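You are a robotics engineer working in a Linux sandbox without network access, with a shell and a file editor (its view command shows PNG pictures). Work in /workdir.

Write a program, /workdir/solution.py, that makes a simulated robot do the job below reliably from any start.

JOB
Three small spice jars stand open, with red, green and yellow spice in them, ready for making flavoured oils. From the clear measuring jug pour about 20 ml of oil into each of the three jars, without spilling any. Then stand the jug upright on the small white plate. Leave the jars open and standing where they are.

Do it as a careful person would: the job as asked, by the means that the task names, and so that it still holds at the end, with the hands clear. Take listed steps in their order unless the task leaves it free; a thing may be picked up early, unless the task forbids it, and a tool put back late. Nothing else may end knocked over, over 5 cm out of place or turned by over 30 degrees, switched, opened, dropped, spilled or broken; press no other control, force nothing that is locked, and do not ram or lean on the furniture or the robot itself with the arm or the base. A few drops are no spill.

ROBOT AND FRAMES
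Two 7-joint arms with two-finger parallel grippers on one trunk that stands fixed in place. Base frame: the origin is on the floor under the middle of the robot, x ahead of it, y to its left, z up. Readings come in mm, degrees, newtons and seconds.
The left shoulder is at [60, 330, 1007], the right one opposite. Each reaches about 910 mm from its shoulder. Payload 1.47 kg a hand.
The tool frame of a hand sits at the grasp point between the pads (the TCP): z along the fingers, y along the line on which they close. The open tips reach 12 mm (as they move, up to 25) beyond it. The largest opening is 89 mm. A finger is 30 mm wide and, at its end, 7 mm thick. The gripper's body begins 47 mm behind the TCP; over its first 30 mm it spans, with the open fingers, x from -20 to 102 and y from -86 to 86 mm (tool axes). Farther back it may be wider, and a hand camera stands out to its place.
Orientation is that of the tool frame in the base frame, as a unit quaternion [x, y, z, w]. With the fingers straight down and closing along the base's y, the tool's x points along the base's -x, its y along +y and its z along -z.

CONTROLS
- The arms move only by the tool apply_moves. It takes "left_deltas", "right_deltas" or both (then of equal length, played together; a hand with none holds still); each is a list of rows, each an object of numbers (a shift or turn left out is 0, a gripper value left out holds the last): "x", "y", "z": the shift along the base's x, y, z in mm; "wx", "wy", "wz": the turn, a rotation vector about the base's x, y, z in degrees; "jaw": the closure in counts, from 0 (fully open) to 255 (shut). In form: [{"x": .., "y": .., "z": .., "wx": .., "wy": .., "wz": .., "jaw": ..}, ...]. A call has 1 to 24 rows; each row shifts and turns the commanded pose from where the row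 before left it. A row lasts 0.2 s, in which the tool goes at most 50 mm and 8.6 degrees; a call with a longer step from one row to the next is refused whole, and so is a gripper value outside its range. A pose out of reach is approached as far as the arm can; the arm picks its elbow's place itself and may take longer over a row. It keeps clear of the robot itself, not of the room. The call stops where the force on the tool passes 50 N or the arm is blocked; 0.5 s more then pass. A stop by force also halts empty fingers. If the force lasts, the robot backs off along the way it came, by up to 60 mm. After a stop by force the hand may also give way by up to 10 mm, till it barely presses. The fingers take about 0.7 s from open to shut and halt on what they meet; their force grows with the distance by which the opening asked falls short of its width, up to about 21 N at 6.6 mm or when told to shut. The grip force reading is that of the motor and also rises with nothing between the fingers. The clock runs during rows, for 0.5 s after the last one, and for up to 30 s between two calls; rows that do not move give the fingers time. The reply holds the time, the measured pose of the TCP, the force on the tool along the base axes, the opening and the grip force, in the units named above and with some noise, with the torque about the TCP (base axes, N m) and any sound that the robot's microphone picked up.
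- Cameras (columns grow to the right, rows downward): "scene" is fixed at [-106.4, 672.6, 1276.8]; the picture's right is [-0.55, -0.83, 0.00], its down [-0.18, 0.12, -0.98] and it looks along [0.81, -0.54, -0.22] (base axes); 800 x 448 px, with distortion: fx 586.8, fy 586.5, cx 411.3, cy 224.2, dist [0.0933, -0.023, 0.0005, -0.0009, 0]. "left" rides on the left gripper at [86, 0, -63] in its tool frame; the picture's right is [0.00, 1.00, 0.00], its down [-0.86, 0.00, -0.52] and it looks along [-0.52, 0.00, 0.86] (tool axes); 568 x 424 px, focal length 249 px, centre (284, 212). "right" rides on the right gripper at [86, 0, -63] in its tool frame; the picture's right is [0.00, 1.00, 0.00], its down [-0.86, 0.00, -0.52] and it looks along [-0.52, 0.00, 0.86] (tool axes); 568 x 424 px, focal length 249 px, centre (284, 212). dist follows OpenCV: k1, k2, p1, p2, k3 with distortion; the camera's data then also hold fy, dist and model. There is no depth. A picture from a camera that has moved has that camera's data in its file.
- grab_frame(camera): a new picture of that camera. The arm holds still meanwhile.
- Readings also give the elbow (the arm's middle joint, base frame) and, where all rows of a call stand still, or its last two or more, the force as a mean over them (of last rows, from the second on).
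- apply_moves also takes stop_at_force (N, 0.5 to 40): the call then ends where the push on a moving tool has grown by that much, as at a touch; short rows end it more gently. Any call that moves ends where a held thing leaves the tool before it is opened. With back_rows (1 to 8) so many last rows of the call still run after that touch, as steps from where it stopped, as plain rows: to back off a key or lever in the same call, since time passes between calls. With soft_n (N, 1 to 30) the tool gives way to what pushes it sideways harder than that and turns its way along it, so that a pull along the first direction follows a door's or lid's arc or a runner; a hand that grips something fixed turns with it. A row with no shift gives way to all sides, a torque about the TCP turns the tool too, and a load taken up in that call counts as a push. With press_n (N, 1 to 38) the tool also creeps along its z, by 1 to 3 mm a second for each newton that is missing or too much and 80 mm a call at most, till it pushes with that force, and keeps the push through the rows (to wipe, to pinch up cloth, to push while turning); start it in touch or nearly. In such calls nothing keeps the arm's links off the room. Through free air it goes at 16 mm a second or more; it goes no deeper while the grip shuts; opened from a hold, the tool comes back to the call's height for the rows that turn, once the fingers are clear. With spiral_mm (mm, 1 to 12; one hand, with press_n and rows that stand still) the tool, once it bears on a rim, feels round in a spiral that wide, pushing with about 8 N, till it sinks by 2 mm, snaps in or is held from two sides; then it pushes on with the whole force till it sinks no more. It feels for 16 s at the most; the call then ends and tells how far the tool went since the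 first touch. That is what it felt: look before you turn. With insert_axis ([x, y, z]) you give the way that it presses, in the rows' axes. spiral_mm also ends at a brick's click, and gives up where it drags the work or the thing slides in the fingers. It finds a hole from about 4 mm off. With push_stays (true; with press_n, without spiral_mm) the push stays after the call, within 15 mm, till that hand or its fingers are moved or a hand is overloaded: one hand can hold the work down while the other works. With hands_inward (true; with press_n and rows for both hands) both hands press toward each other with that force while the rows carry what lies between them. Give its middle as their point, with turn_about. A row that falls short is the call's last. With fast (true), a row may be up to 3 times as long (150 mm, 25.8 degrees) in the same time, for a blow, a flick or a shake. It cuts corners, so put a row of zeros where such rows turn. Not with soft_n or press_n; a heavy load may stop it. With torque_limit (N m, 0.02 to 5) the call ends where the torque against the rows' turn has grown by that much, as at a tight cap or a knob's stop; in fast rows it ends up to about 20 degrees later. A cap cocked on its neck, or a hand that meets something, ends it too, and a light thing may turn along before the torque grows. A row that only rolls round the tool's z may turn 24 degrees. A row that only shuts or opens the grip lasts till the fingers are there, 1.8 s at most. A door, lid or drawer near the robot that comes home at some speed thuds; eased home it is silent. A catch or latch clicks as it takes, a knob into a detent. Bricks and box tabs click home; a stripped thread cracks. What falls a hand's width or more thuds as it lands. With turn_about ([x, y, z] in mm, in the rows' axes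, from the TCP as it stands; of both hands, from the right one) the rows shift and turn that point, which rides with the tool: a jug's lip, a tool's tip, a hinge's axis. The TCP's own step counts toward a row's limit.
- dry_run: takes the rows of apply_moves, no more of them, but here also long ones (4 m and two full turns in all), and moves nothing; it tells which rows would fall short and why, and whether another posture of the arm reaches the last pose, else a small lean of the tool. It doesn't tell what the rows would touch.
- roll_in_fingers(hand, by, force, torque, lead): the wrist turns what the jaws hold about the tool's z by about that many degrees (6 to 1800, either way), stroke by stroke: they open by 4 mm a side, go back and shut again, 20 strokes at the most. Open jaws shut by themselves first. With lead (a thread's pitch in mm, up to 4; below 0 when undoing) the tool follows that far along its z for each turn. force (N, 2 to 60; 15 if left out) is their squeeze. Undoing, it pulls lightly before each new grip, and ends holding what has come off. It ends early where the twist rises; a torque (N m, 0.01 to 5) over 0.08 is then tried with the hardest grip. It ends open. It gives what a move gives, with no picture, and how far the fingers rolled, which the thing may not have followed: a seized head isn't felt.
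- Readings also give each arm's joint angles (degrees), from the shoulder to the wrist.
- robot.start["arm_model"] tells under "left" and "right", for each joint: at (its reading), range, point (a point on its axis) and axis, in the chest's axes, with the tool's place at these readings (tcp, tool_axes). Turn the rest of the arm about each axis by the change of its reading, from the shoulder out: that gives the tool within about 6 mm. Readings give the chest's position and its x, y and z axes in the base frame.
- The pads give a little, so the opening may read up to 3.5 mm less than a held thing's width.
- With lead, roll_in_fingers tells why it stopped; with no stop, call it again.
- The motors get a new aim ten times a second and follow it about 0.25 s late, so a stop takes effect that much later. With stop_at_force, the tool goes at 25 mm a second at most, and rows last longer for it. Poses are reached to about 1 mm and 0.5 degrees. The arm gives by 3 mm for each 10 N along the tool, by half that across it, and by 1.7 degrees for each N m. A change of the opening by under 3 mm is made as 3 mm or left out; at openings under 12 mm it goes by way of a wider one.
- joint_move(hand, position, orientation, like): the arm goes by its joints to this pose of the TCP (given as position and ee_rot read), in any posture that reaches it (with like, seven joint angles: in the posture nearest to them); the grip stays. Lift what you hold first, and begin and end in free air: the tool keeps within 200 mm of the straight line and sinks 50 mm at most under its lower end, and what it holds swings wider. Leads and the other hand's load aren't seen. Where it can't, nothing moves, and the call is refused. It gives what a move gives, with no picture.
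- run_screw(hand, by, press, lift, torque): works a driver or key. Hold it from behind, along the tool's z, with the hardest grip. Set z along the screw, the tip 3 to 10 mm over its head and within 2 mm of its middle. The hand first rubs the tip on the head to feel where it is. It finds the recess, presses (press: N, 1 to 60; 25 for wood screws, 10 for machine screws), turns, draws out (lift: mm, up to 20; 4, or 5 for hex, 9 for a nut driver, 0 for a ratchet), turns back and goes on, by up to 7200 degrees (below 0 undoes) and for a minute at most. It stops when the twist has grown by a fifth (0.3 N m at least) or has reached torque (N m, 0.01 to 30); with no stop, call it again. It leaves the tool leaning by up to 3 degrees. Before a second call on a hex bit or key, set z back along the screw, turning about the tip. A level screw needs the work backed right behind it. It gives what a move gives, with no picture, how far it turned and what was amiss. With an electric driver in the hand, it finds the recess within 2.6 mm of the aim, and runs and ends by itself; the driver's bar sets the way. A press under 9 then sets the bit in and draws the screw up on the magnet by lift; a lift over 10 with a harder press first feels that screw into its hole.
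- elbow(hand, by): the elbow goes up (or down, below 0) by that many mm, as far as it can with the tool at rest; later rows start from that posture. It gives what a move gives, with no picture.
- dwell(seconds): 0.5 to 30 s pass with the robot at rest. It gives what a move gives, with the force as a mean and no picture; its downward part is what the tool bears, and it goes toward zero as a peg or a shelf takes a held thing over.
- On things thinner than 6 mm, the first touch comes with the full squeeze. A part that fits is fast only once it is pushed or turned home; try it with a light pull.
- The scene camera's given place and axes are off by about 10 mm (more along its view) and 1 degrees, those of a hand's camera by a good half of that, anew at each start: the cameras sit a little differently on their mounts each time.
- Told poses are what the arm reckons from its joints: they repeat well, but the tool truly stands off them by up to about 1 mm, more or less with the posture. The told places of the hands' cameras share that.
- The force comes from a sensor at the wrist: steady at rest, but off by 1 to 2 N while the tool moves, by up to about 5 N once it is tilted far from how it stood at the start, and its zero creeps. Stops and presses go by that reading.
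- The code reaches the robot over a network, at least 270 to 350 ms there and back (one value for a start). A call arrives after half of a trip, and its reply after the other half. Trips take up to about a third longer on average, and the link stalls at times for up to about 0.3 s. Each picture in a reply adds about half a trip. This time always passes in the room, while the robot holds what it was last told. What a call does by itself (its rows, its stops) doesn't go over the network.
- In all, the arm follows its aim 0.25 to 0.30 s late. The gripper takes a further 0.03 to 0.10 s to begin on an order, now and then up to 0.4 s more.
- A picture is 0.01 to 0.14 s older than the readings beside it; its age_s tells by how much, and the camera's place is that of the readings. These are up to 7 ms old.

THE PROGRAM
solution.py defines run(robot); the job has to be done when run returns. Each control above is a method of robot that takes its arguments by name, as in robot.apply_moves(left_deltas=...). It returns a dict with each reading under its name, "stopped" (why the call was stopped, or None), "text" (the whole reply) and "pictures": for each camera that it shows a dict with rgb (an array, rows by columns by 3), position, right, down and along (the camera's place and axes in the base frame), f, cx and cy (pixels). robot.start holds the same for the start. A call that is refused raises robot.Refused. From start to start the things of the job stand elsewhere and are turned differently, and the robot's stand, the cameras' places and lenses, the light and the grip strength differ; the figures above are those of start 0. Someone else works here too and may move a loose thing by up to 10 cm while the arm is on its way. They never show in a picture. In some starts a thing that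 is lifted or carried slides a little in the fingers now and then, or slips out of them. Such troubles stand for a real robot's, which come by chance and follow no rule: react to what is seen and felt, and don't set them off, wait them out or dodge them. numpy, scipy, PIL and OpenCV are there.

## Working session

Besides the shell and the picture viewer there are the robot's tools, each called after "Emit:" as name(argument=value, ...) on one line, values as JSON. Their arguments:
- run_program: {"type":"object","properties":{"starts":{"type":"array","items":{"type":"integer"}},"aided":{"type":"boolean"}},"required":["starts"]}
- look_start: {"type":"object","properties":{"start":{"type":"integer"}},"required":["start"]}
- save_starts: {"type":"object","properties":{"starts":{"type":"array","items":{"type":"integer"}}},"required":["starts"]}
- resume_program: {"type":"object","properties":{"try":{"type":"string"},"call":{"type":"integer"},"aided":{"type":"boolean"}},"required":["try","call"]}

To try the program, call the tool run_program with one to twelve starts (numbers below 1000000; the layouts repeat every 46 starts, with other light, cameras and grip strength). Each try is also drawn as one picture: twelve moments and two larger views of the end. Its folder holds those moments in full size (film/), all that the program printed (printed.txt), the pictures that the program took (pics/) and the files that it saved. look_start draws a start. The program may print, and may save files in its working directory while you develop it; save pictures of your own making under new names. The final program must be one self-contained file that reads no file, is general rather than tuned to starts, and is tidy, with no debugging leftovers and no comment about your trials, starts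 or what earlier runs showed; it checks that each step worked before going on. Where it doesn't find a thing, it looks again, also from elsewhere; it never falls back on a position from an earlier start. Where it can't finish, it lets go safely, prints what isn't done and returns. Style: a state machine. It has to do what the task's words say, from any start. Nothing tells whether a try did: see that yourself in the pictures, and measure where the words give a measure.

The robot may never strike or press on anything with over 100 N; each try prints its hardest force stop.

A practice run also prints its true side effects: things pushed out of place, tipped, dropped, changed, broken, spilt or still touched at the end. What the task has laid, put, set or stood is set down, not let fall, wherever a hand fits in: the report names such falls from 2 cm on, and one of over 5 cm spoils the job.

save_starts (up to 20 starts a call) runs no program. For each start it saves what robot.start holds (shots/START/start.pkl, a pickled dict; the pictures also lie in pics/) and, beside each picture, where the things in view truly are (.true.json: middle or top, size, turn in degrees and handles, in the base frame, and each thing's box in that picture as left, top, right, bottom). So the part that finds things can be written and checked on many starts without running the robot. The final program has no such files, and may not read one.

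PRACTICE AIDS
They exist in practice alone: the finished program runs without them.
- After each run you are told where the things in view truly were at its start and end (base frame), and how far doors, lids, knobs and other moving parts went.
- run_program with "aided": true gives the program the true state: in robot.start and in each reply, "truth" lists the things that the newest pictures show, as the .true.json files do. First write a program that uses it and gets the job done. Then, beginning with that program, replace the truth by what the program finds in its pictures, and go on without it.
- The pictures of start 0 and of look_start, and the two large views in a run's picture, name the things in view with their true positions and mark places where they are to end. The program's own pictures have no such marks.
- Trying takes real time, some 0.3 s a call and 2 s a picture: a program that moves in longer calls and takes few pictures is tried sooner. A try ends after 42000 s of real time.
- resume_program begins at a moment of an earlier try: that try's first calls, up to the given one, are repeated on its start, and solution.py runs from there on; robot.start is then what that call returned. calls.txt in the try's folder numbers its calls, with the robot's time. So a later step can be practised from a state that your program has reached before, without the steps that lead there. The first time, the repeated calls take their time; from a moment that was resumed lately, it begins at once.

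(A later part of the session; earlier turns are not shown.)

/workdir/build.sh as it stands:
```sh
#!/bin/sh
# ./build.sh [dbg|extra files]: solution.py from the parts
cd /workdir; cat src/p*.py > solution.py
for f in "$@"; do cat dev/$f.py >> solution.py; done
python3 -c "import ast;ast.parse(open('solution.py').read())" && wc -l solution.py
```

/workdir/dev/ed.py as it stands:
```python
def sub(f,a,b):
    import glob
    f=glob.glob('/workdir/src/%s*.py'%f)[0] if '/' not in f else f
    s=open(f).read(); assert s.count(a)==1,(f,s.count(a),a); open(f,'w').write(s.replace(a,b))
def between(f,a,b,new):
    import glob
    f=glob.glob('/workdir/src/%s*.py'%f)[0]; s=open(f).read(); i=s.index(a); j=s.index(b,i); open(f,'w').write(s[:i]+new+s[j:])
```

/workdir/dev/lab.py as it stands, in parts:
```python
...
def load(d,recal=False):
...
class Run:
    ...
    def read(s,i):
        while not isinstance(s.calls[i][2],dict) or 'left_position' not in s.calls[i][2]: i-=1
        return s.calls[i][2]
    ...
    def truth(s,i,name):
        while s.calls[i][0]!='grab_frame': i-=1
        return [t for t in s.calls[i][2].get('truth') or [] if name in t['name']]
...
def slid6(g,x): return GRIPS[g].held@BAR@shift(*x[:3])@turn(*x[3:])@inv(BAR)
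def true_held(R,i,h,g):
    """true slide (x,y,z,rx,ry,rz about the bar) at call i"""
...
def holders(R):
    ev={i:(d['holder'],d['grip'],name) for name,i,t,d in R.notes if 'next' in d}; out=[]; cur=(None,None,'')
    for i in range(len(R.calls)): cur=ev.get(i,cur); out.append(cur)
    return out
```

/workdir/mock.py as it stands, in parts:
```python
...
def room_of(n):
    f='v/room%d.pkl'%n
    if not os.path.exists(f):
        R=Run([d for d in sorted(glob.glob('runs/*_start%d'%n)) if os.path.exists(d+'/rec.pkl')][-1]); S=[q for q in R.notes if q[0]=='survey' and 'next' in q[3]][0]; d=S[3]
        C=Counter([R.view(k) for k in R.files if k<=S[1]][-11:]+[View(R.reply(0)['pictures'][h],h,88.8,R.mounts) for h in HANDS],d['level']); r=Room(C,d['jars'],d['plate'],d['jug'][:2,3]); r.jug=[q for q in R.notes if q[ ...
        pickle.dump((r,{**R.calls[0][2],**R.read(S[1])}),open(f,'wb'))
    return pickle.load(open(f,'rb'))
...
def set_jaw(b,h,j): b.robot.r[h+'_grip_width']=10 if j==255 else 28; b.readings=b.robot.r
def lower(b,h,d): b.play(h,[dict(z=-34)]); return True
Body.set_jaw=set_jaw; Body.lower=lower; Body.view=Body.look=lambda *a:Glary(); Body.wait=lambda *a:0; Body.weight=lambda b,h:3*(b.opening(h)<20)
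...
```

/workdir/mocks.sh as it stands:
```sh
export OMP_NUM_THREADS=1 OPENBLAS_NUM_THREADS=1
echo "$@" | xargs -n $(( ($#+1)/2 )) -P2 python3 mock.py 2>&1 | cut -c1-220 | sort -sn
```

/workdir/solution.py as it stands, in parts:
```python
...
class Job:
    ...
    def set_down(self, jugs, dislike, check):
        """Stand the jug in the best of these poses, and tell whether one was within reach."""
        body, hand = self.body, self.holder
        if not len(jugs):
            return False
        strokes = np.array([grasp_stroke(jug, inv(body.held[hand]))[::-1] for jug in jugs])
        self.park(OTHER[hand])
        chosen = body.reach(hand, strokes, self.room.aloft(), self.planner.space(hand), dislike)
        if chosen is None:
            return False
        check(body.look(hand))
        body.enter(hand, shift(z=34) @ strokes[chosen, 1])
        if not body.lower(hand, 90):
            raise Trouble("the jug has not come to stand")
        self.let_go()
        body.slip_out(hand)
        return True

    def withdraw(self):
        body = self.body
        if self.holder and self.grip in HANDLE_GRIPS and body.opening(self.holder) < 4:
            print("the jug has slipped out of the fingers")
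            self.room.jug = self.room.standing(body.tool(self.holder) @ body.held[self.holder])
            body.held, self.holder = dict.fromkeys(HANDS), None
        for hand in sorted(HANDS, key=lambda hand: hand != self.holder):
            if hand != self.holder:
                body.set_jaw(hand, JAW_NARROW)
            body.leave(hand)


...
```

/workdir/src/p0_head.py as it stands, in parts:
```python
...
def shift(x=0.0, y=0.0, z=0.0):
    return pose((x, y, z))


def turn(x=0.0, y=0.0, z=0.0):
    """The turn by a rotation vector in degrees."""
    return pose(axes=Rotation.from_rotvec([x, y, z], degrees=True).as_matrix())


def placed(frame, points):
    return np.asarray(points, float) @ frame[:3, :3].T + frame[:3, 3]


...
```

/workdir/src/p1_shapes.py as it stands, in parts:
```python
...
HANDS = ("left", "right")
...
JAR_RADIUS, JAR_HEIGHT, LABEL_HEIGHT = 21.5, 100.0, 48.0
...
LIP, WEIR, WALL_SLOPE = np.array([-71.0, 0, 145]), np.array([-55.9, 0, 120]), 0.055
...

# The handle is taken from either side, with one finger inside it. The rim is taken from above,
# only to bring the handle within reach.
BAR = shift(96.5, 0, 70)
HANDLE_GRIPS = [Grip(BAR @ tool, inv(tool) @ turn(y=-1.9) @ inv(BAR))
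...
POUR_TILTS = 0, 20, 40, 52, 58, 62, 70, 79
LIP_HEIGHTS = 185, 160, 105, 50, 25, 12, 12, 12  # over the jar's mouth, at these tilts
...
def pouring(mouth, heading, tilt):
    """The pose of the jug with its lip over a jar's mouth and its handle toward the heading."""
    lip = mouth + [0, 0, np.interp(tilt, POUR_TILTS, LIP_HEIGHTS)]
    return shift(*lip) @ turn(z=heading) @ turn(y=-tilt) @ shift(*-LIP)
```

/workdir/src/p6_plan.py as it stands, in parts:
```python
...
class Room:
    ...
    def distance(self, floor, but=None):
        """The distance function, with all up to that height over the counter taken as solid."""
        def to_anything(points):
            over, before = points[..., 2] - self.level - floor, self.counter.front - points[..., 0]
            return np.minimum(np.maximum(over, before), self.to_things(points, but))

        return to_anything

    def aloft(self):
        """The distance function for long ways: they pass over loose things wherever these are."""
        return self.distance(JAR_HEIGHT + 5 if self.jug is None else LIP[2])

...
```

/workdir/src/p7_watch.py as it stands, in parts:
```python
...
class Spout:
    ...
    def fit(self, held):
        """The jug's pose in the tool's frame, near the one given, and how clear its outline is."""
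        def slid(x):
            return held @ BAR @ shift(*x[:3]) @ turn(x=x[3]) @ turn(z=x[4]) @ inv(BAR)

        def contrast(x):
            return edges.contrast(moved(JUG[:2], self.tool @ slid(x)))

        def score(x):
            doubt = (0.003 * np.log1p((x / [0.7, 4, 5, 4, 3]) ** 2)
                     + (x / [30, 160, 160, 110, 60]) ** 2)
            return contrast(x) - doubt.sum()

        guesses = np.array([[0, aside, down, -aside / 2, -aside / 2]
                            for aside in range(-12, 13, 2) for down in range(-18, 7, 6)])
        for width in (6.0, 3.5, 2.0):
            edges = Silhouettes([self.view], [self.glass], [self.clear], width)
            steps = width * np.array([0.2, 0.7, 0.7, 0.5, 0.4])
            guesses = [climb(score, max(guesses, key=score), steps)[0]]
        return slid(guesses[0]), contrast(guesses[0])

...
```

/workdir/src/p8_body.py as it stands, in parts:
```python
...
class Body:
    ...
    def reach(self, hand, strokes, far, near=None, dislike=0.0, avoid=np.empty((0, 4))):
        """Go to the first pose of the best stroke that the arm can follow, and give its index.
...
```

Emit:
run_program(starts=[5,9,13,14,18,21,26,32,33,35,42,568], aided=true)

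```text
start 5: the program ran to its end; ended at 93 s after 47 calls; force stops 0; side effects: measuring jug is still touched; picture: runs/040_start5/film.png
truly, at the start (base frame, mm): measuring jug middle [584.0, 393.0, 982.0], turned 2.0 degrees; spice jar middle [391.0, 318.0, 960.0], turned -108.0 degrees; spice jar middle [756.0, 94.0, 960.0], turned -24.0 degrees; spice jar middle [632.0, 90.0, 960.0], turned 175.0 degrees; side plate middle [816.0, 386.0, 920.0], turned 107.0 degrees
truly, at the end (base frame, mm): measuring jug middle [568.0, 344.0, 1163.0], turned 6.0 degrees; spice jar middle [756.0, 94.0, 960.0], turned -24.0 degrees; spice jar middle [632.0, 90.0, 960.0], turned 175.0 degrees; side plate middle [816.0, 386.0, 920.0], turned 107.0 degrees; bag of flour middle [850.0, 149.0, 1004.0], turned -84.0 degrees; lid middle [420.0, -410.0, 919.0], turned -90.0 degrees; lid middle [420.0, -350.0, 919.0], turned -90.0 degrees; lid middle [860.0, 9.0, 1177.0], turned -100.0 degrees; lid middle [480.0, -380.0, 919.0], turned -90.0 degrees; sunflower oil bottle middle [860.0, 9.0, 1046.0], turned -100.0 degrees; tap spout middle [800.0, 749.0, 1182.0], turned to 0.0 degrees (shut 0.0, open 60.0)
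truly, parts that move: clean steel grinder jar hub turns from 0 (shut) to 360 (open) degrees: 0 at the start, 0 to 0 on the way, 0 at the end; tap lever turns from 0 (shut) to 40 (open) degrees: 0 at the start, 0 to 0 on the way, 0 at the end; tap spout turns from 0 (shut) to 60 (open) degrees: 0 at the start, 0 to 0 on the way, 0 at the end
3 the left hand did not get there (it fell short)
calls 48 t 92.9 cpu 12 left ml None

start 9: the program ran to its end; ended at 244 s after 77 calls; force stops 0; side effects: measuring jug tipped; spilled 129 ml or g; spilled 129 ml, and the words allow no drop; measuring jug was dropped, not set down; something was spilt; picture: runs/040_start9/film.png
truly, at the start (base frame, mm): measuring jug middle [560.0, 386.0, 982.0], turned 138.0 degrees; spice jar middle [558.0, 155.0, 960.0], turned -48.0 degrees; spice jar middle [417.0, 64.0, 960.0], turned 101.0 degrees; spice jar middle [487.0, -129.0, 960.0], turned 35.0 degrees; side plate middle [811.0, 378.0, 920.0], turned -23.0 degrees
truly, at the end (base frame, mm): measuring jug middle [415.0, 284.0, 961.0], turned 147.0 degrees; spice jar middle [558.0, 155.0, 960.0], turned -48.0 degrees; spice jar middle [417.0, 64.0, 960.0], turned 101.0 degrees; spice jar middle [487.0, -129.0, 960.0], turned 35.0 degrees; side plate middle [811.0, 378.0, 920.0], turned -23.0 degrees; lid middle [470.0, -410.0, 919.0], turned -90.0 degrees; lid middle [470.0, -350.0, 919.0], turned -90.0 degrees; lid middle [530.0, -380.0, 919.0], turned -90.0 degrees
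truly, parts that move: clean steel grinder jar hub turns from 0 (shut) to 360 (open) degrees: 0 at the start, 0 to 0 on the way, 0 at the end
152  20 (left hand): the held thing left the tool; the commanded pose is now the measured one)
calls 78 t 243.8 cpu 13 left ml None

start 13: the program ran to its end; ended at 238 s after 76 calls; force stops 0; side effects: measuring jug tipped; spilled 136 ml or g; spilled 136 ml, and the words allow no drop; measuring jug was dropped, not set down; something was spilt; picture: runs/040_start13/film.png
truly, at the start (base frame, mm): measuring jug middle [635.0, 77.0, 982.0], turned 115.0 degrees; spice jar middle [687.0, -68.0, 960.0], turned 22.0 degrees; spice jar middle [791.0, -49.0, 960.0], turned -157.0 degrees; spice jar middle [512.0, -213.0, 960.0], turned -170.0 degrees; side plate middle [874.0, 322.0, 920.0], turned -152.0 degrees; lid middle [520.0, -400.0, 919.0], turned -90.0 degrees
truly, at the end (base frame, mm): measuring jug middle [503.0, 103.0, 976.0], turned 105.0 degrees; spice jar middle [687.0, -68.0, 960.0], turned 22.0 degrees; spice jar middle [791.0, -49.0, 960.0], turned -157.0 degrees; spice jar middle [512.0, -213.0, 960.0], turned -170.0 degrees; side plate middle [874.0, 322.0, 920.0], turned -152.0 degrees; lid middle [520.0, -460.0, 919.0], turned -90.0 degrees; lid middle [520.0, -400.0, 919.0], turned -90.0 degrees; bag of flour middle [950.0, 81.0, 1004.0], turned -84.0 degrees; lid middle [580.0, -430.0, 919.0], turned -90.0 degrees
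truly, parts that move: clean steel grinder jar hub turns from 0 (shut) to 360 (open) degrees: 0 at the start, 0 to 0 on the way, 0 at the end; top back counter drawer slides from 0 (shut) to 475 (open) mm: 0 at the start, 0 to 0 on the way, 0 at the end
144 w 3 (left hand): the held thing left the tool; the commanded pose is now the measured one)
calls 77 t 238.2 cpu 12 left ml None

start 14: the program ran to its end; ended at 267 s after 98 calls; force stops 0; side effects: measuring jug tipped; spilled 145 ml or g; spilled 145 ml, and the words allow no drop; measuring jug was dropped, not set down; something was spilt; picture: runs/040_start14/film.png
truly, at the start (base frame, mm): measuring jug middle [438.0, 342.0, 982.0], turned -92.0 degrees; spice jar middle [517.0, 108.0, 960.0], turned 35.0 degrees; spice jar middle [448.0, -2.0, 960.0], turned -70.0 degrees; spice jar middle [645.0, 58.0, 960.0], turned 112.0 degrees; side plate middle [831.0, 297.0, 920.0], turned -154.0 degrees; lid middle [470.0, -400.0, 919.0], turned -90.0 degrees; lid middle [470.0, -460.0, 919.0], turned -90.0 degrees; lid middle [530.0, -430.0, 919.0], turned -90.0 degrees
truly, at the end (base frame, mm): measuring jug middle [328.0, 264.0, 931.0], turned -90.0 degrees; spice jar middle [517.0, 108.0, 960.0], turned 35.0 degrees; spice jar middle [448.0, -2.0, 960.0], turned -70.0 degrees; spice jar middle [645.0, 58.0, 960.0], turned 112.0 degrees; side plate middle [831.0, 297.0, 920.0], turned -154.0 degrees; lid middle [470.0, -460.0, 919.0], turned -90.0 degrees; lid middle [470.0, -400.0, 919.0], turned -90.0 degrees; lid middle [530.0, -430.0, 919.0], turned -90.0 degrees
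truly, parts that move: clean steel grinder jar hub turns from 0 (shut) to 360 (open) degrees: 0 at the start, 0 to 0 on the way, 0 at the end; tap spout turns from 0 (shut) to 60 (open) degrees: 0 at the start, 0 to 0 on the way, 0 at the end
113  15 (left hand): the held thing left the tool; the commanded pose is now the measured one)
calls 99 t 266.4 cpu 15 left ml None

start 18: the program ran to its end; ended at 224 s after 71 calls; force stops 0; side effects: spice jar tipped; measuring jug tipped; spilled 92 ml or g; spilled 92 ml, and the words allow no drop; spice jar was pushed out of place; measuring jug was dropped, not set down; picture: runs/040_start18/film.png
truly, at the start (base frame, mm): measuring jug middle [522.0, 354.0, 982.0], turned 14.0 degrees; spice jar middle [611.0, 182.0, 960.0], turned 173.0 degrees; spice jar middle [405.0, -90.0, 960.0], turned -20.0 degrees; spice jar middle [445.0, 79.0, 960.0], turned 147.0 degrees; side plate middle [799.0, 278.0, 920.0], turned -172.0 degrees
truly, at the end (base frame, mm): measuring jug middle [471.0, 392.0, 968.0], turned 25.0 degrees; spice jar middle [659.0, 129.0, 932.0], turned -137.0 degrees; spice jar middle [405.0, -90.0, 960.0], turned -20.0 degrees; spice jar middle [445.0, 79.0, 960.0], turned 147.0 degrees; side plate middle [799.0, 278.0, 920.0], turned -172.0 degrees; lid middle [470.0, -460.0, 919.0], turned -90.0 degrees; lid middle [470.0, -400.0, 919.0], turned -90.0 degrees; lid middle [530.0, -430.0, 919.0], turned -90.0 degrees; bag of flour middle [900.0, 89.0, 1004.0], turned -84.0 degrees; tap spout middle [850.0, 699.0, 1182.0], turned to 0.0 degrees (shut 0.0, open 60.0)
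truly, parts that move: clean steel grinder jar hub turns from 0 (shut) to 360 (open) degrees: 0 at the start, 0 to 0 on the way, 0 at the end; tap spout turns from 0 (shut) to 60 (open) degrees: 0 at the start, 0 to 0 on the way, 0 at the end; tap lever turns from 0 (shut) to 40 (open) degrees: 0 at the start, 0 to 0 on the way, 0 at the end
123  10 (left hand): the held thing left the tool; the commanded pose is now the measured one)
calls 72 t 224.0 cpu 13 left ml None

start 21: the program ran to its end; ended at 289 s after 102 calls; force stops 0; side effects: measuring jug tipped; spilled 112 ml or g; spilled 112 ml, and the words allow no drop; measuring jug was dropped, not set down; something was spilt; picture: runs/040_start21/film.png
truly, at the start (base frame, mm): measuring jug middle [477.0, 285.0, 982.0], turned 98.0 degrees; spice jar middle [424.0, -170.0, 960.0], turned 148.0 degrees; spice jar middle [664.0, -149.0, 960.0], turned 2.0 degrees; spice jar middle [573.0, -162.0, 960.0], turned -103.0 degrees; side plate middle [779.0, 225.0, 920.0], turned -107.0 degrees; lid middle [470.0, -400.0, 919.0], turned -90.0 degrees; lid middle [470.0, -460.0, 919.0], turned -90.0 degrees; lid middle [530.0, -430.0, 919.0], turned -90.0 degrees
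truly, at the end (base frame, mm): measuring jug middle [381.0, 344.0, 956.0], turned -160.0 degrees; spice jar middle [424.0, -170.0, 960.0], turned 148.0 degrees; spice jar middle [664.0, -149.0, 960.0], turned 2.0 degrees; spice jar middle [573.0, -162.0, 960.0], turned -103.0 degrees; side plate middle [779.0, 225.0, 920.0], turned -107.0 degrees; lid middle [470.0, -460.0, 919.0], turned -90.0 degrees; lid middle [470.0, -400.0, 919.0], turned -90.0 degrees; lid middle [530.0, -430.0, 919.0], turned -90.0 degrees
truly, parts that move: clean steel grinder jar hub turns from 0 (shut) to 360 (open) degrees: 0 at the start, 0 to 0 on the way, 0 at the end; tap spout turns from 0 (shut) to 60 (open) degrees: 0 at the start, 0 to 0 on the way, 0 at the end
136  13 (left hand): the held thing left the tool; the commanded pose is now the measured one)
calls 103 t 288.6 cpu 15 left ml None

start 26: the program ran to its end; ended at 372 s after 112 calls; force stops 0; side effects: measuring jug tipped; spilled 94 ml or g; spilled 94 ml, and the words allow no drop; measuring jug was dropped, not set down; something was spilt; picture: runs/040_start26/film.png
truly, at the start (base frame, mm): measuring jug middle [445.0, 255.0, 982.0], turned 7.0 degrees; spice jar middle [612.0, 317.0, 960.0], turned -142.0 degrees; spice jar middle [656.0, 77.0, 960.0], turned -151.0 degrees; spice jar middle [483.0, -102.0, 960.0], turned -137.0 degrees; side plate middle [859.0, 303.0, 920.0], turned -21.0 degrees; lid middle [470.0, -400.0, 919.0], turned -90.0 degrees; lid middle [470.0, -460.0, 919.0], turned -90.0 degrees; lid middle [530.0, -430.0, 919.0], turned -90.0 degrees
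truly, at the end (base frame, mm): measuring jug middle [465.0, 286.0, 968.0], turned 29.0 degrees; spice jar middle [612.0, 317.0, 960.0], turned -142.0 degrees; spice jar middle [656.0, 77.0, 960.0], turned -151.0 degrees; spice jar middle [483.0, -102.0, 960.0], turned -137.0 degrees; side plate middle [859.0, 303.0, 920.0], turned -21.0 degrees; lid middle [470.0, -460.0, 919.0], turned -90.0 degrees; lid middle [470.0, -400.0, 919.0], turned -90.0 degrees; lid middle [530.0, -430.0, 919.0], turned -90.0 degrees
truly, parts that move: clean steel grinder jar hub turns from 0 (shut) to 360 (open) degrees: 0 at the start, 0 to 0 on the way, 0 at the end; tap spout turns from 0 (shut) to 60 (open) degrees: 0 at the start, 0 to 0 on the way, 0 at the end; top back counter drawer slides from 0 (shut) to 475 (open) mm: 0 at the start, 0 to 0 on the way, 0 at the end
GRASP: the jug is not where it was
250 w 5 (left hand): the held thing left the tool; the commanded pose is now the measured one)
calls 113 t 372.0 cpu 14 left ml None

start 32: the program ran to its end; ended at 195 s after 66 calls; force stops 0; side effects: measuring jug tipped; spilled 120 ml or g; spilled 120 ml, and the words allow no drop; measuring jug was dropped, not set down; something was spilt; picture: runs/040_start32/film.png
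truly, at the start (base frame, mm): measuring jug middle [487.0, 254.0, 982.0], turned 74.0 degrees; spice jar middle [688.0, 300.0, 960.0], turned -98.0 degrees; spice jar middle [817.0, -40.0, 960.0], turned 163.0 degrees; spice jar middle [714.0, -52.0, 960.0], turned -53.0 degrees; side plate middle [947.0, 244.0, 920.0], turned 126.0 degrees; lid middle [520.0, -400.0, 919.0], turned -90.0 degrees; lid middle [520.0, -460.0, 919.0], turned -90.0 degrees; lid middle [580.0, -430.0, 919.0], turned -90.0 degrees
truly, at the end (base frame, mm): measuring jug middle [541.0, 305.0, 980.0], turned 82.0 degrees; spice jar middle [688.0, 300.0, 960.0], turned -98.0 degrees; spice jar middle [817.0, -40.0, 960.0], turned 163.0 degrees; spice jar middle [714.0, -52.0, 960.0], turned -53.0 degrees; side plate middle [947.0, 244.0, 920.0], turned 126.0 degrees; lid middle [520.0, -460.0, 919.0], turned -90.0 degrees; lid middle [520.0, -400.0, 919.0], turned -90.0 degrees; lid middle [580.0, -430.0, 919.0], turned -90.0 degrees
truly, parts that move: clean steel grinder jar hub turns from 0 (shut) to 360 (open) degrees: 0 at the start, 0 to 0 on the way, 0 at the end
94 w 4 (left hand): the held thing left the tool; the commanded pose is now the measured one)
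calls 67 t 194.3 cpu 12 left ml None

start 33: the program ran to its end; ended at 243 s after 76 calls; force stops 0; side effects: spice jar tipped; measuring jug tipped; spilled 125 ml or g; spilled 125 ml, and the words allow no drop; spice jar was pushed out of place; measuring jug was dropped, not set down; picture: runs/040_start33/film.png
truly, at the start (base frame, mm): measuring jug middle [455.0, 87.0, 982.0], turned -40.0 degrees; spice jar middle [537.0, -94.0, 960.0], turned -53.0 degrees; spice jar middle [428.0, -91.0, 960.0], turned 35.0 degrees; spice jar middle [510.0, -221.0, 960.0], turned -101.0 degrees; side plate middle [811.0, 308.0, 920.0], turned 18.0 degrees; lid middle [470.0, -350.0, 919.0], turned -90.0 degrees
truly, at the end (base frame, mm): measuring jug middle [497.0, -4.0, 992.0], turned -1.0 degrees; spice jar middle [539.0, -96.0, 961.0], turned -53.0 degrees; spice jar middle [427.0, -92.0, 960.0], turned 35.0 degrees; spice jar middle [510.0, -221.0, 960.0], turned -101.0 degrees; side plate middle [811.0, 308.0, 920.0], turned 18.0 degrees; bag of flour middle [782.0, 20.0, 1004.0], turned -84.0 degrees; sunflower oil bottle middle [792.0, -120.0, 1046.0], turned -100.0 degrees; lid middle [470.0, -410.0, 919.0], turned -90.0 degrees; lid middle [470.0, -350.0, 919.0], turned -90.0 degrees; top back counter drawer middle [624.0, -136.0, 786.0], slid to 0.0 (shut 0.0, open 475.0); lid middle [530.0, -380.0, 919.0], turned -90.0 degrees; salt shaker middle [802.0, -220.0, 954.0], turned -90.0 degrees
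truly, parts that move: clean steel grinder jar hub turns from 0 (shut) to 360 (open) degrees: 0 at the start, 0 to 0 on the way, 0 at the end; top back counter drawer slides from 0 (shut) to 475 (open) mm: 0 at the start, 0 to 0 on the way, 0 at the end; second back counter drawer slides from 0 (shut) to 475 (open) mm: 0 at the start, 0 to 0 on the way, 0 at the end
148  20 (left hand): the held thing left the tool; the commanded pose is now the measured one)
calls 77 t 242.8 cpu 12 left ml None

start 35: the program ran to its end; ended at 347 s after 115 calls; force stops 0; side effects: measuring jug tipped; spilled 130 ml or g; spilled 130 ml, and the words allow no drop; measuring jug was dropped, not set down; something was spilt; picture: runs/040_start35/film.png
truly, at the start (base frame, mm): measuring jug middle [459.0, 233.0, 982.0], turned 82.0 degrees; spice jar middle [602.0, 62.0, 960.0], turned -93.0 degrees; spice jar middle [690.0, 48.0, 960.0], turned 153.0 degrees; spice jar middle [656.0, -32.0, 960.0], turned -110.0 degrees; side plate middle [739.0, 274.0, 920.0], turned -119.0 degrees; lid middle [470.0, -350.0, 919.0], turned -90.0 degrees; lid middle [470.0, -410.0, 919.0], turned -90.0 degrees; lid middle [530.0, -380.0, 919.0], turned -90.0 degrees; clean steel grinder jar middle [686.0, -401.0, 969.0], turned -110.0 degrees
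truly, at the end (base frame, mm): measuring jug middle [375.0, 151.0, 90.0], turned -92.0 degrees; spice jar middle [602.0, 62.0, 960.0], turned -93.0 degrees; spice jar middle [690.0, 48.0, 960.0], turned 153.0 degrees; spice jar middle [656.0, -32.0, 960.0], turned -110.0 degrees; side plate middle [739.0, 274.0, 920.0], turned -119.0 degrees; lid middle [470.0, -410.0, 919.0], turned -90.0 degrees; lid middle [470.0, -350.0, 919.0], turned -90.0 degrees; lid middle [530.0, -380.0, 919.0], turned -90.0 degrees
truly, parts that move: clean steel grinder jar hub turns from 0 (shut) to 360 (open) degrees: 0 at the start, 0 to 0 on the way, 0 at the end
200  10 (left hand): the held thing left the tool; the commanded pose is now the measured one)
calls 116 t 346.8 cpu 14 left ml None

start 42: the program ran to its end; ended at 100 s after 47 calls; force stops 0; side effects: measuring jug is still touched; picture: runs/040_start42/film.png
truly, at the start (base frame, mm): measuring jug middle [620.0, 336.0, 982.0], turned -165.0 degrees; spice jar middle [582.0, -22.0, 960.0], turned 61.0 degrees; spice jar middle [621.0, -274.0, 960.0], turned 157.0 degrees; spice jar middle [487.0, -18.0, 960.0], turned 155.0 degrees; side plate middle [706.0, 127.0, 920.0], turned -90.0 degrees; lid middle [470.0, -400.0, 919.0], turned -90.0 degrees
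truly, at the end (base frame, mm): measuring jug middle [604.0, 291.0, 1153.0], turned -155.0 degrees; spice jar middle [582.0, -22.0, 960.0], turned 61.0 degrees; spice jar middle [621.0, -274.0, 960.0], turned 157.0 degrees; spice jar middle [487.0, -18.0, 960.0], turned 155.0 degrees; side plate middle [706.0, 127.0, 920.0], turned -90.0 degrees; lid middle [470.0, -460.0, 919.0], turned -90.0 degrees; lid middle [470.0, -400.0, 919.0], turned -90.0 degrees; lid middle [530.0, -430.0, 919.0], turned -90.0 degrees; bag of flour middle [838.0, -30.0, 1004.0], turned -84.0 degrees
truly, parts that move: clean steel grinder jar hub turns from 0 (shut) to 360 (open) degrees: 0 at the start, 0 to 0 on the way, 0 at the end
3 the left hand did not get there (it fell short)
calls 48 t 100.1 cpu 12 left ml None

start 568: the program ran to its end; ended at 285 s after 101 calls; force stops 0; side effects: measuring jug tipped; spilled 128 ml or g; spilled 128 ml, and the words allow no drop; measuring jug was dropped, not set down; something was spilt; picture: runs/040_start568/film.png
truly, at the start (base frame, mm): measuring jug middle [420.0, 262.0, 982.0], turned -86.0 degrees; spice jar middle [375.0, 129.0, 960.0], turned 134.0 degrees; spice jar middle [463.0, 12.0, 960.0], turned 109.0 degrees; spice jar middle [385.0, -230.0, 960.0], turned -108.0 degrees; side plate middle [757.0, 317.0, 920.0], turned -172.0 degrees; lid middle [420.0, -350.0, 919.0], turned -90.0 degrees; lid middle [420.0, -410.0, 919.0], turned -90.0 degrees; lid middle [480.0, -380.0, 919.0], turned -90.0 degrees; clean steel grinder jar middle [622.0, -401.0, 969.0], turned -110.0 degrees
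truly, at the end (base frame, mm): measuring jug middle [572.0, 366.0, 961.0], turned -39.0 degrees; spice jar middle [375.0, 129.0, 960.0], turned 134.0 degrees; spice jar middle [463.0, 12.0, 960.0], turned 109.0 degrees; spice jar middle [385.0, -230.0, 960.0], turned -108.0 degrees; side plate middle [757.0, 317.0, 920.0], turned -172.0 degrees; lid middle [420.0, -410.0, 919.0], turned -90.0 degrees; lid middle [420.0, -350.0, 919.0], turned -90.0 degrees; lid middle [480.0, -380.0, 919.0], turned -90.0 degrees; bag of flour middle [760.0, 20.0, 1004.0], turned -84.0 degrees; clean steel grinder jar middle [622.0, -401.0, 969.0], turned -110.0 degrees
truly, parts that move: clean steel grinder jar hub turns from 0 (shut) to 360 (open) degrees: 0 at the start, 0 to 0 on the way, 0 at the end; top back counter drawer slides from 0 (shut) to 475 (open) mm: 0 at the start, 0 to 0 on the way, 0 at the end
132 w 5 (left hand): the held thing left the tool; the commanded pose is now the measured one)
calls 102 t 284.7 cpu 14 left ml None
```

```bash
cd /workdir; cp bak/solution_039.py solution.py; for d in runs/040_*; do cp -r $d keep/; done
cat > t58.py <<'E'
exec(open('dev/lab.py').read())
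import warnings; warnings.simplefilter('ignore')
for d in sorted(glob.glob('keep/%s_*'%sys.argv[1])):
    R=Run(d); H=holders(R); s=''; last=None; t0=None
    for i,c in enumerate(R.calls):
        h,g,st=H[i]
        if not isinstance(c[2],dict) or not h or g>1 or R.read(i)[h+'_grip_width']>20: continue
        r=R.read(i); x=true_held(R,i,h,g); t0=t0 or r['time']
        if x is None: continue
        if last is None or abs(x[2]-last[2])>2.2 or abs(x[1]-last[1])>3:
            s+=' |%d z%.0f y%.0f rx%.0f rz%.0f w%.1f'%(r['time']-t0,x[2],x[1],abs(x[3]),x[5],r[h+'_grip_width']); last=x; gg=g
    print(d.split('start')[1],gg,s[:420])
E
python3 t58.py 040
```

```text
13 0  |0 z-0 y0 rx0 rz1 w10.0 |38 z-5 y1 rx3 rz1 w10.0 |48 z-9 y2 rx4 rz4 w10.0 |63 z-15 y2 rx6 rz4 w10.0 |68 z-19 y1 rx7 rz3 w10.0 |78 z-23 y1 rx7 rz3 w10.0 |88 z-29 y1 rx11 rz2 w10.0 |93 z-29 y4 rx14 rz4 w10.0 |98 z-30 y0 rx18 rz1 w10.0 |103 z-30 y6 rx19 rz4 w10.0 |108 z-31 y-2 rx23 rz2 w10.0 |113 z-30 y5 rx23 rz6 w10.0 |118 z-31 y-2 rx23 rz2 w10.0 |123 z-31 y5 rx23 rz6 w10.0 |138 z-33 y1 rx21 rz7 w9.6 |142 z-35 y-10 rx
14 0  |0 z-0 y-2 rx1 rz-1 w9.9 |4 z-9 y-4 rx6 rz-3 w9.9 |9 z-11 y-3 rx7 rz-2 w9.9 |19 z-18 y-6 rx7 rz-3 w9.9 |34 z-26 y-4 rx7 rz-2 w9.9 |59 z-32 y-8 rx6 rz-3 w9.9 |79 z-35 y-11 rx5 rz-2 w9.9 |108 z-38 y-14 rx11 rz10 w9.7 |112 z-218 y54 rx78 rz44 w0.0
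18 0  |0 z-1 y0 rx1 rz0 w10.1 |19 z-6 y-2 rx1 rz2 w10.1 |35 z-13 y-3 rx2 rz5 w10.1 |50 z-16 y-3 rx4 rz5 w10.1 |55 z-22 y-5 rx5 rz5 w10.1 |59 z-25 y-6 rx7 rz5 w10.1 |85 z-28 y-4 rx9 rz6 w10.1 |114 z-34 y-9 rx12 rz3 w10.1 |119 z-34 y-5 rx12 rz6 w10.1 |122 z-215 y111 rx79 rz44 w0.0
21 0  |0 z-3 y1 rx1 rz1 w9.9 |9 z-7 y1 rx3 rz4 w9.9 |20 z-15 y2 rx5 rz4 w9.9 |54 z-22 y3 rx7 rz4 w9.9 |64 z-26 y4 rx7 rz4 w9.9 |93 z-30 y7 rx20 rz4 w9.9 |98 z-30 y1 rx20 rz1 w9.9 |103 z-30 y7 rx20 rz4 w9.9 |108 z-31 y-0 rx22 rz1 w9.9 |113 z-30 y7 rx22 rz4 w9.9 |123 z-31 y0 rx22 rz2 w9.9 |128 z-32 y4 rx25 rz5 w9.6 |136 z-179 y4 rx3 rz22 w0.0
26 1  |0 z1 y1 rx1 rz-1 w9.9 |5 z-2 y-0 rx2 rz-2 w9.9 |29 z-4 y-1 rx4 rz-6 w9.9 |39 z-10 y-1 rx7 rz-5 w9.9 |54 z-18 y-3 rx9 rz-5 w9.9 |69 z-26 y-4 rx10 rz-5 w9.9 |79 z-28 y-5 rx11 rz-4 w9.9 |108 z-29 y-1 rx14 rz-2 w9.9 |113 z-29 y-6 rx16 rz-4 w9.9 |128 z-30 y-1 rx22 rz-2 w9.9 |133 z-30 y-7 rx22 rz-5 w9.9 |188 z-28 y-4 rx30 rz0 w9.9 |193 z-28 y-12 rx31 rz-4 w9.9 |208 z-26 y-5 rx36 rz0 w9.9 |213 z-25 y-16 rx38 rz-5 w9.9 |23
32 0  |0 z-3 y-1 rx1 rz0 w10.1 |19 z-8 y-4 rx2 rz5 w10.1 |38 z-11 y-5 rx3 rz5 w10.1 |43 z-20 y-5 rx7 rz5 w10.1 |53 z-23 y-6 rx7 rz6 w10.1 |58 z-26 y-6 rx9 rz5 w10.1 |77 z-32 y-6 rx11 rz5 w10.1 |82 z-32 y-10 rx11 rz4 w10.1 |92 z-38 y-12 rx13 rz8 w9.0 |94 z-162 y-54 rx83 rz35 w0.0
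33 0  |0 z-1 y-0 rx1 rz-0 w10.1 |14 z-7 y3 rx2 rz1 w10.1 |39 z-12 y3 rx3 rz2 w10.1 |49 z-14 y3 rx4 rz2 w10.1 |53 z-26 y2 rx6 rz3 w10.1 |58 z-28 y4 rx12 rz3 w10.1 |78 z-29 y1 rx12 rz2 w10.1 |83 z-29 y5 rx12 rz4 w10.1 |93 z-29 y0 rx15 rz2 w10.1 |98 z-30 y6 rx20 rz4 w10.1 |103 z-30 y-0 rx20 rz1 w10.1 |112 z-30 y6 rx20 rz4 w10.1 |117 z-30 y-0 rx20 rz1 w10.1 |122 z-30 y6 rx20 rz4 w10.1 |127 z-31 y0 rx20 rz1 w10.1 |132 z-30 y6 
35 0  |0 z-3 y-0 rx1 rz1 w10.1 |4 z-5 y0 rx1 rz2 w10.1 |19 z-8 y0 rx3 rz4 w10.1 |39 z-14 y2 rx5 rz4 w10.1 |49 z-19 y1 rx6 rz3 w10.1 |54 z-22 y1 rx7 rz3 w10.1 |58 z-28 y1 rx9 rz3 w10.1 |78 z-29 y5 rx13 rz4 w10.1 |83 z-30 y1 rx13 rz2 w10.1 |107 z-29 y4 rx13 rz4 w10.1 |112 z-30 y1 rx13 rz3 w10.1 |117 z-29 y5 rx14 rz4 w10.1 |122 z-29 y1 rx13 rz2 w10.1 |132 z-29 y5 rx13 rz4 w10.1 |137 z-29 y1 rx13 rz2 w10.1 |142 z-29 y4 rx14 r
42 0  |0 z1 y-0 rx1 rz0 w10.0
5 1  |0 z-9 y-4 rx2 rz-1 w9.9
568 0  |0 z-0 y-2 rx1 rz-0 w10.0 |19 z-3 y-2 rx2 rz-1 w10.0 |25 z-7 y-2 rx5 rz-1 w10.0 |34 z-12 y-3 rx7 rz-2 w10.0 |40 z-15 y-6 rx8 rz-3 w10.0 |49 z-21 y-7 rx8 rz-3 w10.0 |64 z-24 y-4 rx7 rz-3 w10.0 |74 z-31 y-7 rx6 rz-3 w10.0 |89 z-35 y-11 rx3 rz-2 w10.0 |94 z-36 y-15 rx7 rz1 w9.2 |119 z-38 y-18 rx8 rz4 w9.6 |129 z-37 y-15 rx9 rz6 w9.6 |131 z-240 y151 rx77 rz-3 w0.0
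9 0  |0 z1 y0 rx1 rz0 w10.0 |4 z-3 y-1 rx1 rz2 w10.0 |10 z-8 y-4 rx2 rz5 w10.0 |30 z-14 y-5 rx4 rz5 w10.0 |45 z-21 y-5 rx6 rz6 w10.0 |54 z-24 y-7 rx7 rz5 w10.0 |74 z-28 y-8 rx9 rz4 w10.0 |79 z-28 y-5 rx10 rz5 w10.4 |84 z-28 y-8 rx10 rz3 w10.4 |98 z-28 y-5 rx10 rz5 w10.4 |103 z-31 y-9 rx9 rz3 w10.0 |108 z-35 y-10 rx13 rz4 w9.6 |113 z-34 y-6 rx13 rz6 w9.6 |118 z-35 y-11 rx13 rz4 w9.6 |123 z-34 y-7 rx13 rz7 w9.6 |128 z-35 y
```

```bash
cd /workdir
python3 - <<'E'
import sys; sys.path.insert(0,'dev')
from ed import *
sub('p1',"""# The handle is taken from either side, with one finger inside it. The rim is taken from above,
# only to bring the handle within reach.
""","""# The handle is taken from either side, with one finger inside it, and low down: a jug that slides
# until the handle's bend meets the finger rolls out of the grip. The rim is taken from above, only
# to bring the handle within reach.
""")
sub('p7',"for down in range(-18, 7, 6)])","for down in range(-24, 7, 6)])")
sub('p6',"self.distance(JAR_HEIGHT + 5 if self.jug is None else LIP[2])","self.distance(JAR_HEIGHT + 18 if self.jug is None else LIP[2])")
sub('p9',"shift(z=34) @ strokes[chosen, 1]","shift(z=40) @ strokes[chosen, 1]")
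sub('p9',"""            print("the jug has slipped out of the fingers")
""","""            print("the jug has slipped out of the fingers, and oil may have been spilt")
""")
sub('p9',"body.held, self.holder = dict.fromkeys(HANDS), None","body.held, self.holder, self.volume = dict.fromkeys(HANDS), None, None")
s=open('mock.py').read()
s=s.replace("sorted(glob.glob('runs/*_start%d'%n))","sorted(glob.glob('keep/*_start%d'%n))").replace("dict(z=-34)","dict(z=-40)")
open('mock.py','w').write(s)
E
(timeout 575 sh mocks.sh 0 1 2 3 4 5 7 8 9 11 13 14 16 18 19 20 21 22 23 24 25 26 27 28 31 32 33 34 35 42 44 45 490 497 500 501 503 568 2>&1 | tail -40)
```

```text
0 OK  L1 g(15,204) r(15,204) _ L0 y(15,205) | carry 514 cpu 12
1 OK  L0 g(14,205) r(15,205) y(15,205) | carry 428 cpu 9
2 OK  L4 _ L1 r(45,204) _ R0 g(45,204) y(60,204) | carry 482 cpu 16
3 OK  L0 g(0,205) r(15,205) y(15,204) | carry 436 cpu 9
4 OK  L0 g(30,205) r(15,205) y(15,205) | carry 410 cpu 9
5 OK  L1 y(45,204) r(30,204) _ L0 g(30,279) | carry 523 cpu 11
7 OK  L0 r(15,205) g(15,204) y(45,205) | carry 411 cpu 10
8 OK  R1 g(0,204) r(14,205) y(30,205) | carry 481 cpu 10
9 OK  L0 g(15,205) r(15,205) y(15,205) | carry 423 cpu 9
11 OK  L1 r(15,204) g(15,204) _ L0 y(15,205) | carry 449 cpu 9
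13 OK  L0 y(15,205) g(15,205) r(15,204) | carry 417 cpu 7
14 OK  L5 _ L0 r(14,204) g(15,204) y(15,204) | carry 449 cpu 10
16 OK  L4 _ L0 r(14,205) y(29,205) g(0,205) | carry 487 cpu 11
18 OK  L0 y(15,205) r(15,205) g(0,205) | carry 443 cpu 8
19 OK  L0 r(14,205) y(15,205) g(15,205) | carry 423 cpu 7
20 OK  L0 r(0,205) y(0,205) g(15,205) | carry 437 cpu 7
21 OK  L2 _ L0 r(15,205) y(15,205) g(15,205) | carry 452 cpu 7
22 OK  L0 r(15,205) g(0,205) y(15,205) | carry 455 cpu 7
23 OK  L0 y(0,205) r(15,204) g(15,204) | carry 457 cpu 7
24 OK  L0 r(15,205) y(30,205) _ R1 g(15,205) _ L1 | carry 555 cpu 12
25 OK  L0 g(0,205) r(15,205) y(14,205) | carry 441 cpu 9
26 OK  L1 y(15,204) g(45,204) r(60,205) | carry 467 cpu 10
27 OK  R1 y(30,205) r(15,205) g(30,205) _ L1 | carry 471 cpu 14
28 OK  L1 g(15,204) y(75,204) _ L0 r(15,205) | carry 493 cpu 10
31 OK  R1 r(0,205) g(15,205) y(45,280) _ L1 | carry 487 cpu 11
32 OK  L0 r(15,205) y(15,205) g(30,205) _ L1 | carry 474 cpu 11
33 OK  L3 _ L0 g(15,205) r(0,204) y(14,205) | carry 514 cpu 11
34 OK  L0 y(15,205) r(15,204) g(30,205) | carry 412 cpu 7
35 OK  L2 _ L0 r(30,205) g(0,204) _ L1 y(60,204) | carry 503 cpu 10
42 OK  L0 y(30,204) g(15,204) r(0,204) | carry 422 cpu 8
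44 OK  L0 g(0,205) y(15,205) r(15,204) | carry 449 cpu 8
45 OK  L0 r(0,205) g(15,205) y(15,205) | carry 420 cpu 8
490 OK  L0 r(15,205) g(15,205) y(15,205) | carry 425 cpu 8
497 OK  L0 y(15,204) r(15,205) g(30,205) | carry 433 cpu 7
500 OK  L0 g(0,205) r(0,205) y(30,205) | carry 452 cpu 7
501 OK  L0 r(15,205) g(0,205) y(15,205) | carry 454 cpu 7
503 OK  L2 _ L0 g(14,204) r(0,204) y(15,205) | carry 461 cpu 8
568 OK  L4 _ L0 r(14,205) y(29,205) g(0,205) | carry 474 cpu 9
```

```bash
cd /workdir; python3 - <<'E'
exec(open('dev/lab.py').read())
A=pickle.load(open('v/tilts.pkl','rb')); out=[]
cache={}
for rows in A:
    if len(rows)<6: continue
    d=rows[0]['d']
    if d not in cache: cache={d:Run(d)}
    R=cache[d]; r=rows[-3]; jars=R.truth(r['i'],'spice jar')
    L=np.array([placed(q['tool']@slid6(q['g'],q['x']),LIP) for q in rows[-5:]]).mean(0)
    j=min(jars,key=lambda t:norm(np.array(t['centre'][:2])-L[:2])); off=turn(z=-r['heading'])[:2,:2]@(L[:2]-j['centre'][:2])
    if norm(off)<20: out.append([*off,L[2]-1010])
out=np.array(out); print(len(out),out.mean(0).round(1),out.std(0).round(1),out.min(0).round(1),out.max(0).round(1))
E
```

```text
49 [-16.6   1.4  17.3] [1.5 2.8 1.9] [-20.   -4.4  12.5] [-13.9   8.2  21.6]
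```

```bash
cd /workdir; cat mkmiss.py; echo ----; cat dev/later.py; echo ----; cat dev/first.py; echo ---; cat dev/miss.py | cut -c1-300; ls shots | tr '\n' ' '
```

```text
import pickle,sys
T={tuple(pickle.load(open('shots/%s/start.pkl'%a.split(':')[0],'rb'))['pictures']['scene']['position']):int(a.split(':')[1]) for a in sys.argv[1:]}
open('dev/miss.py','w').write('''
_pi=Pourer.__init__; _T=%r
def _init(s,body,hand,mouth,heading,*a):
    p=body.robot.start['pictures']['scene']['position']
    if any(norm(np.subtract(p,k))<.5 and v==3-len(_J.todo) for k,v in _T.items()):
        mouth=mouth+turn(z=heading)[:3,0]*42; print('MISS next')
    _pi(s,body,hand,mouth,heading,*a)
Pourer.__init__=_init
'''%{tuple(map(float,k)):v for k,v in T.items()}); print(len(T))
----

_pouring=pouring; _S=dict(miss=False,at=None,poured=0)
def pouring(mouth,heading,tilt): return _pouring(mouth+turn(z=heading)[:3,0]*42*_S['miss'],heading,tilt)
_choose=Job.choose
def _ch(j):
    done=3-len(j.todo)
    if done!=_S['poured']:
        if _S['miss']: return State.DONE
        _S['poured'],_S['at']=done,j.regrasps
    r=_choose(j)
    if r is State.APPROACH and not _S['miss'] and (done==2 or (done==1 and j.regrasps>_S['at'])):
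        _S['miss']=True; print('MISS next, regrasps since',j.regrasps-_S['at'])
    return r
Job.choose=_ch
----

_pouring=pouring
def pouring(mouth,heading,tilt): return _pouring(mouth+turn(z=heading)[:3,0]*42,heading,tilt)
_choose=Job.choose
Job.choose=lambda j:_choose(j) if len(j.todo)==3 else State.DONE
---

_pi=Pourer.__init__; _T={(-124.4, -903.6, 1449.7): 0, (631.4, 746.4, 1560.8): 1, (119.5, 983.2, 1792.8): 2, (262.1, 799.6, 1575.5): 1, (210.7, 628.7, 1824.3): 0}
def _init(s,body,hand,mouth,heading,*a):
    p=body.robot.start['pictures']['scene']['position']
    if any(norm(np.subtract(p,k))<.5 and v==3-len(_J.todo) for k,v in _T.items()):
        mouth=mouth+turn(z=heading)[:3,0]*42; print('MISS next')
    _pi(s,body,hand,mouth,heading,*a)
Pourer.__init__=_init
0 1 10 11 12 13 14 15 16 17 18 19 2 20 21 22 23 24 25 26 27 28 3 30 31 32 33 34 35 37 38 39 4 40 41 42 43 44 45 46 47 48 49 5 50 51 52 53 54 55 56 57 58 59 6 7 8 9 
```

```bash
cd /workdir; python3 - <<'E'
import sys; sys.path.insert(0,'dev')
from ed import *
sub('p1','''    """The pose of the jug with its lip over a jar's mouth and its handle toward the heading."""
    lip = mouth + [0, 0, np.interp(tilt, POUR_TILTS, LIP_HEIGHTS)]
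    return shift(*lip) @ turn(z=heading) @ turn(y=-tilt) @ shift(*-LIP)
''','''    """The pose of the jug with its lip over a jar's mouth and its handle toward the heading.

    The lip is a little past the mouth's middle, since a slide in the fingers draws it back.
    """
    over = shift(x=-2, z=np.interp(tilt, POUR_TILTS, LIP_HEIGHTS))
    return shift(*mouth) @ turn(z=heading) @ over @ turn(y=-tilt) @ shift(*-LIP)
''')
E
python3 mkmiss.py 9:2 13:1 14:0 21:2 33:1 42:0; ./build.sh dbg miss; sh mocks.sh 5 7; mkdir -p bak/src_041; cp src/*.py bak/src_041
```

```text
6
1805 solution.py
5 OK  L1 y(45,204) r(30,204) _ L0 g(30,279) | carry 548 cpu 8
7 OK  L0 r(15,205) g(15,204) y(45,205) | carry 411 cpu 6
```

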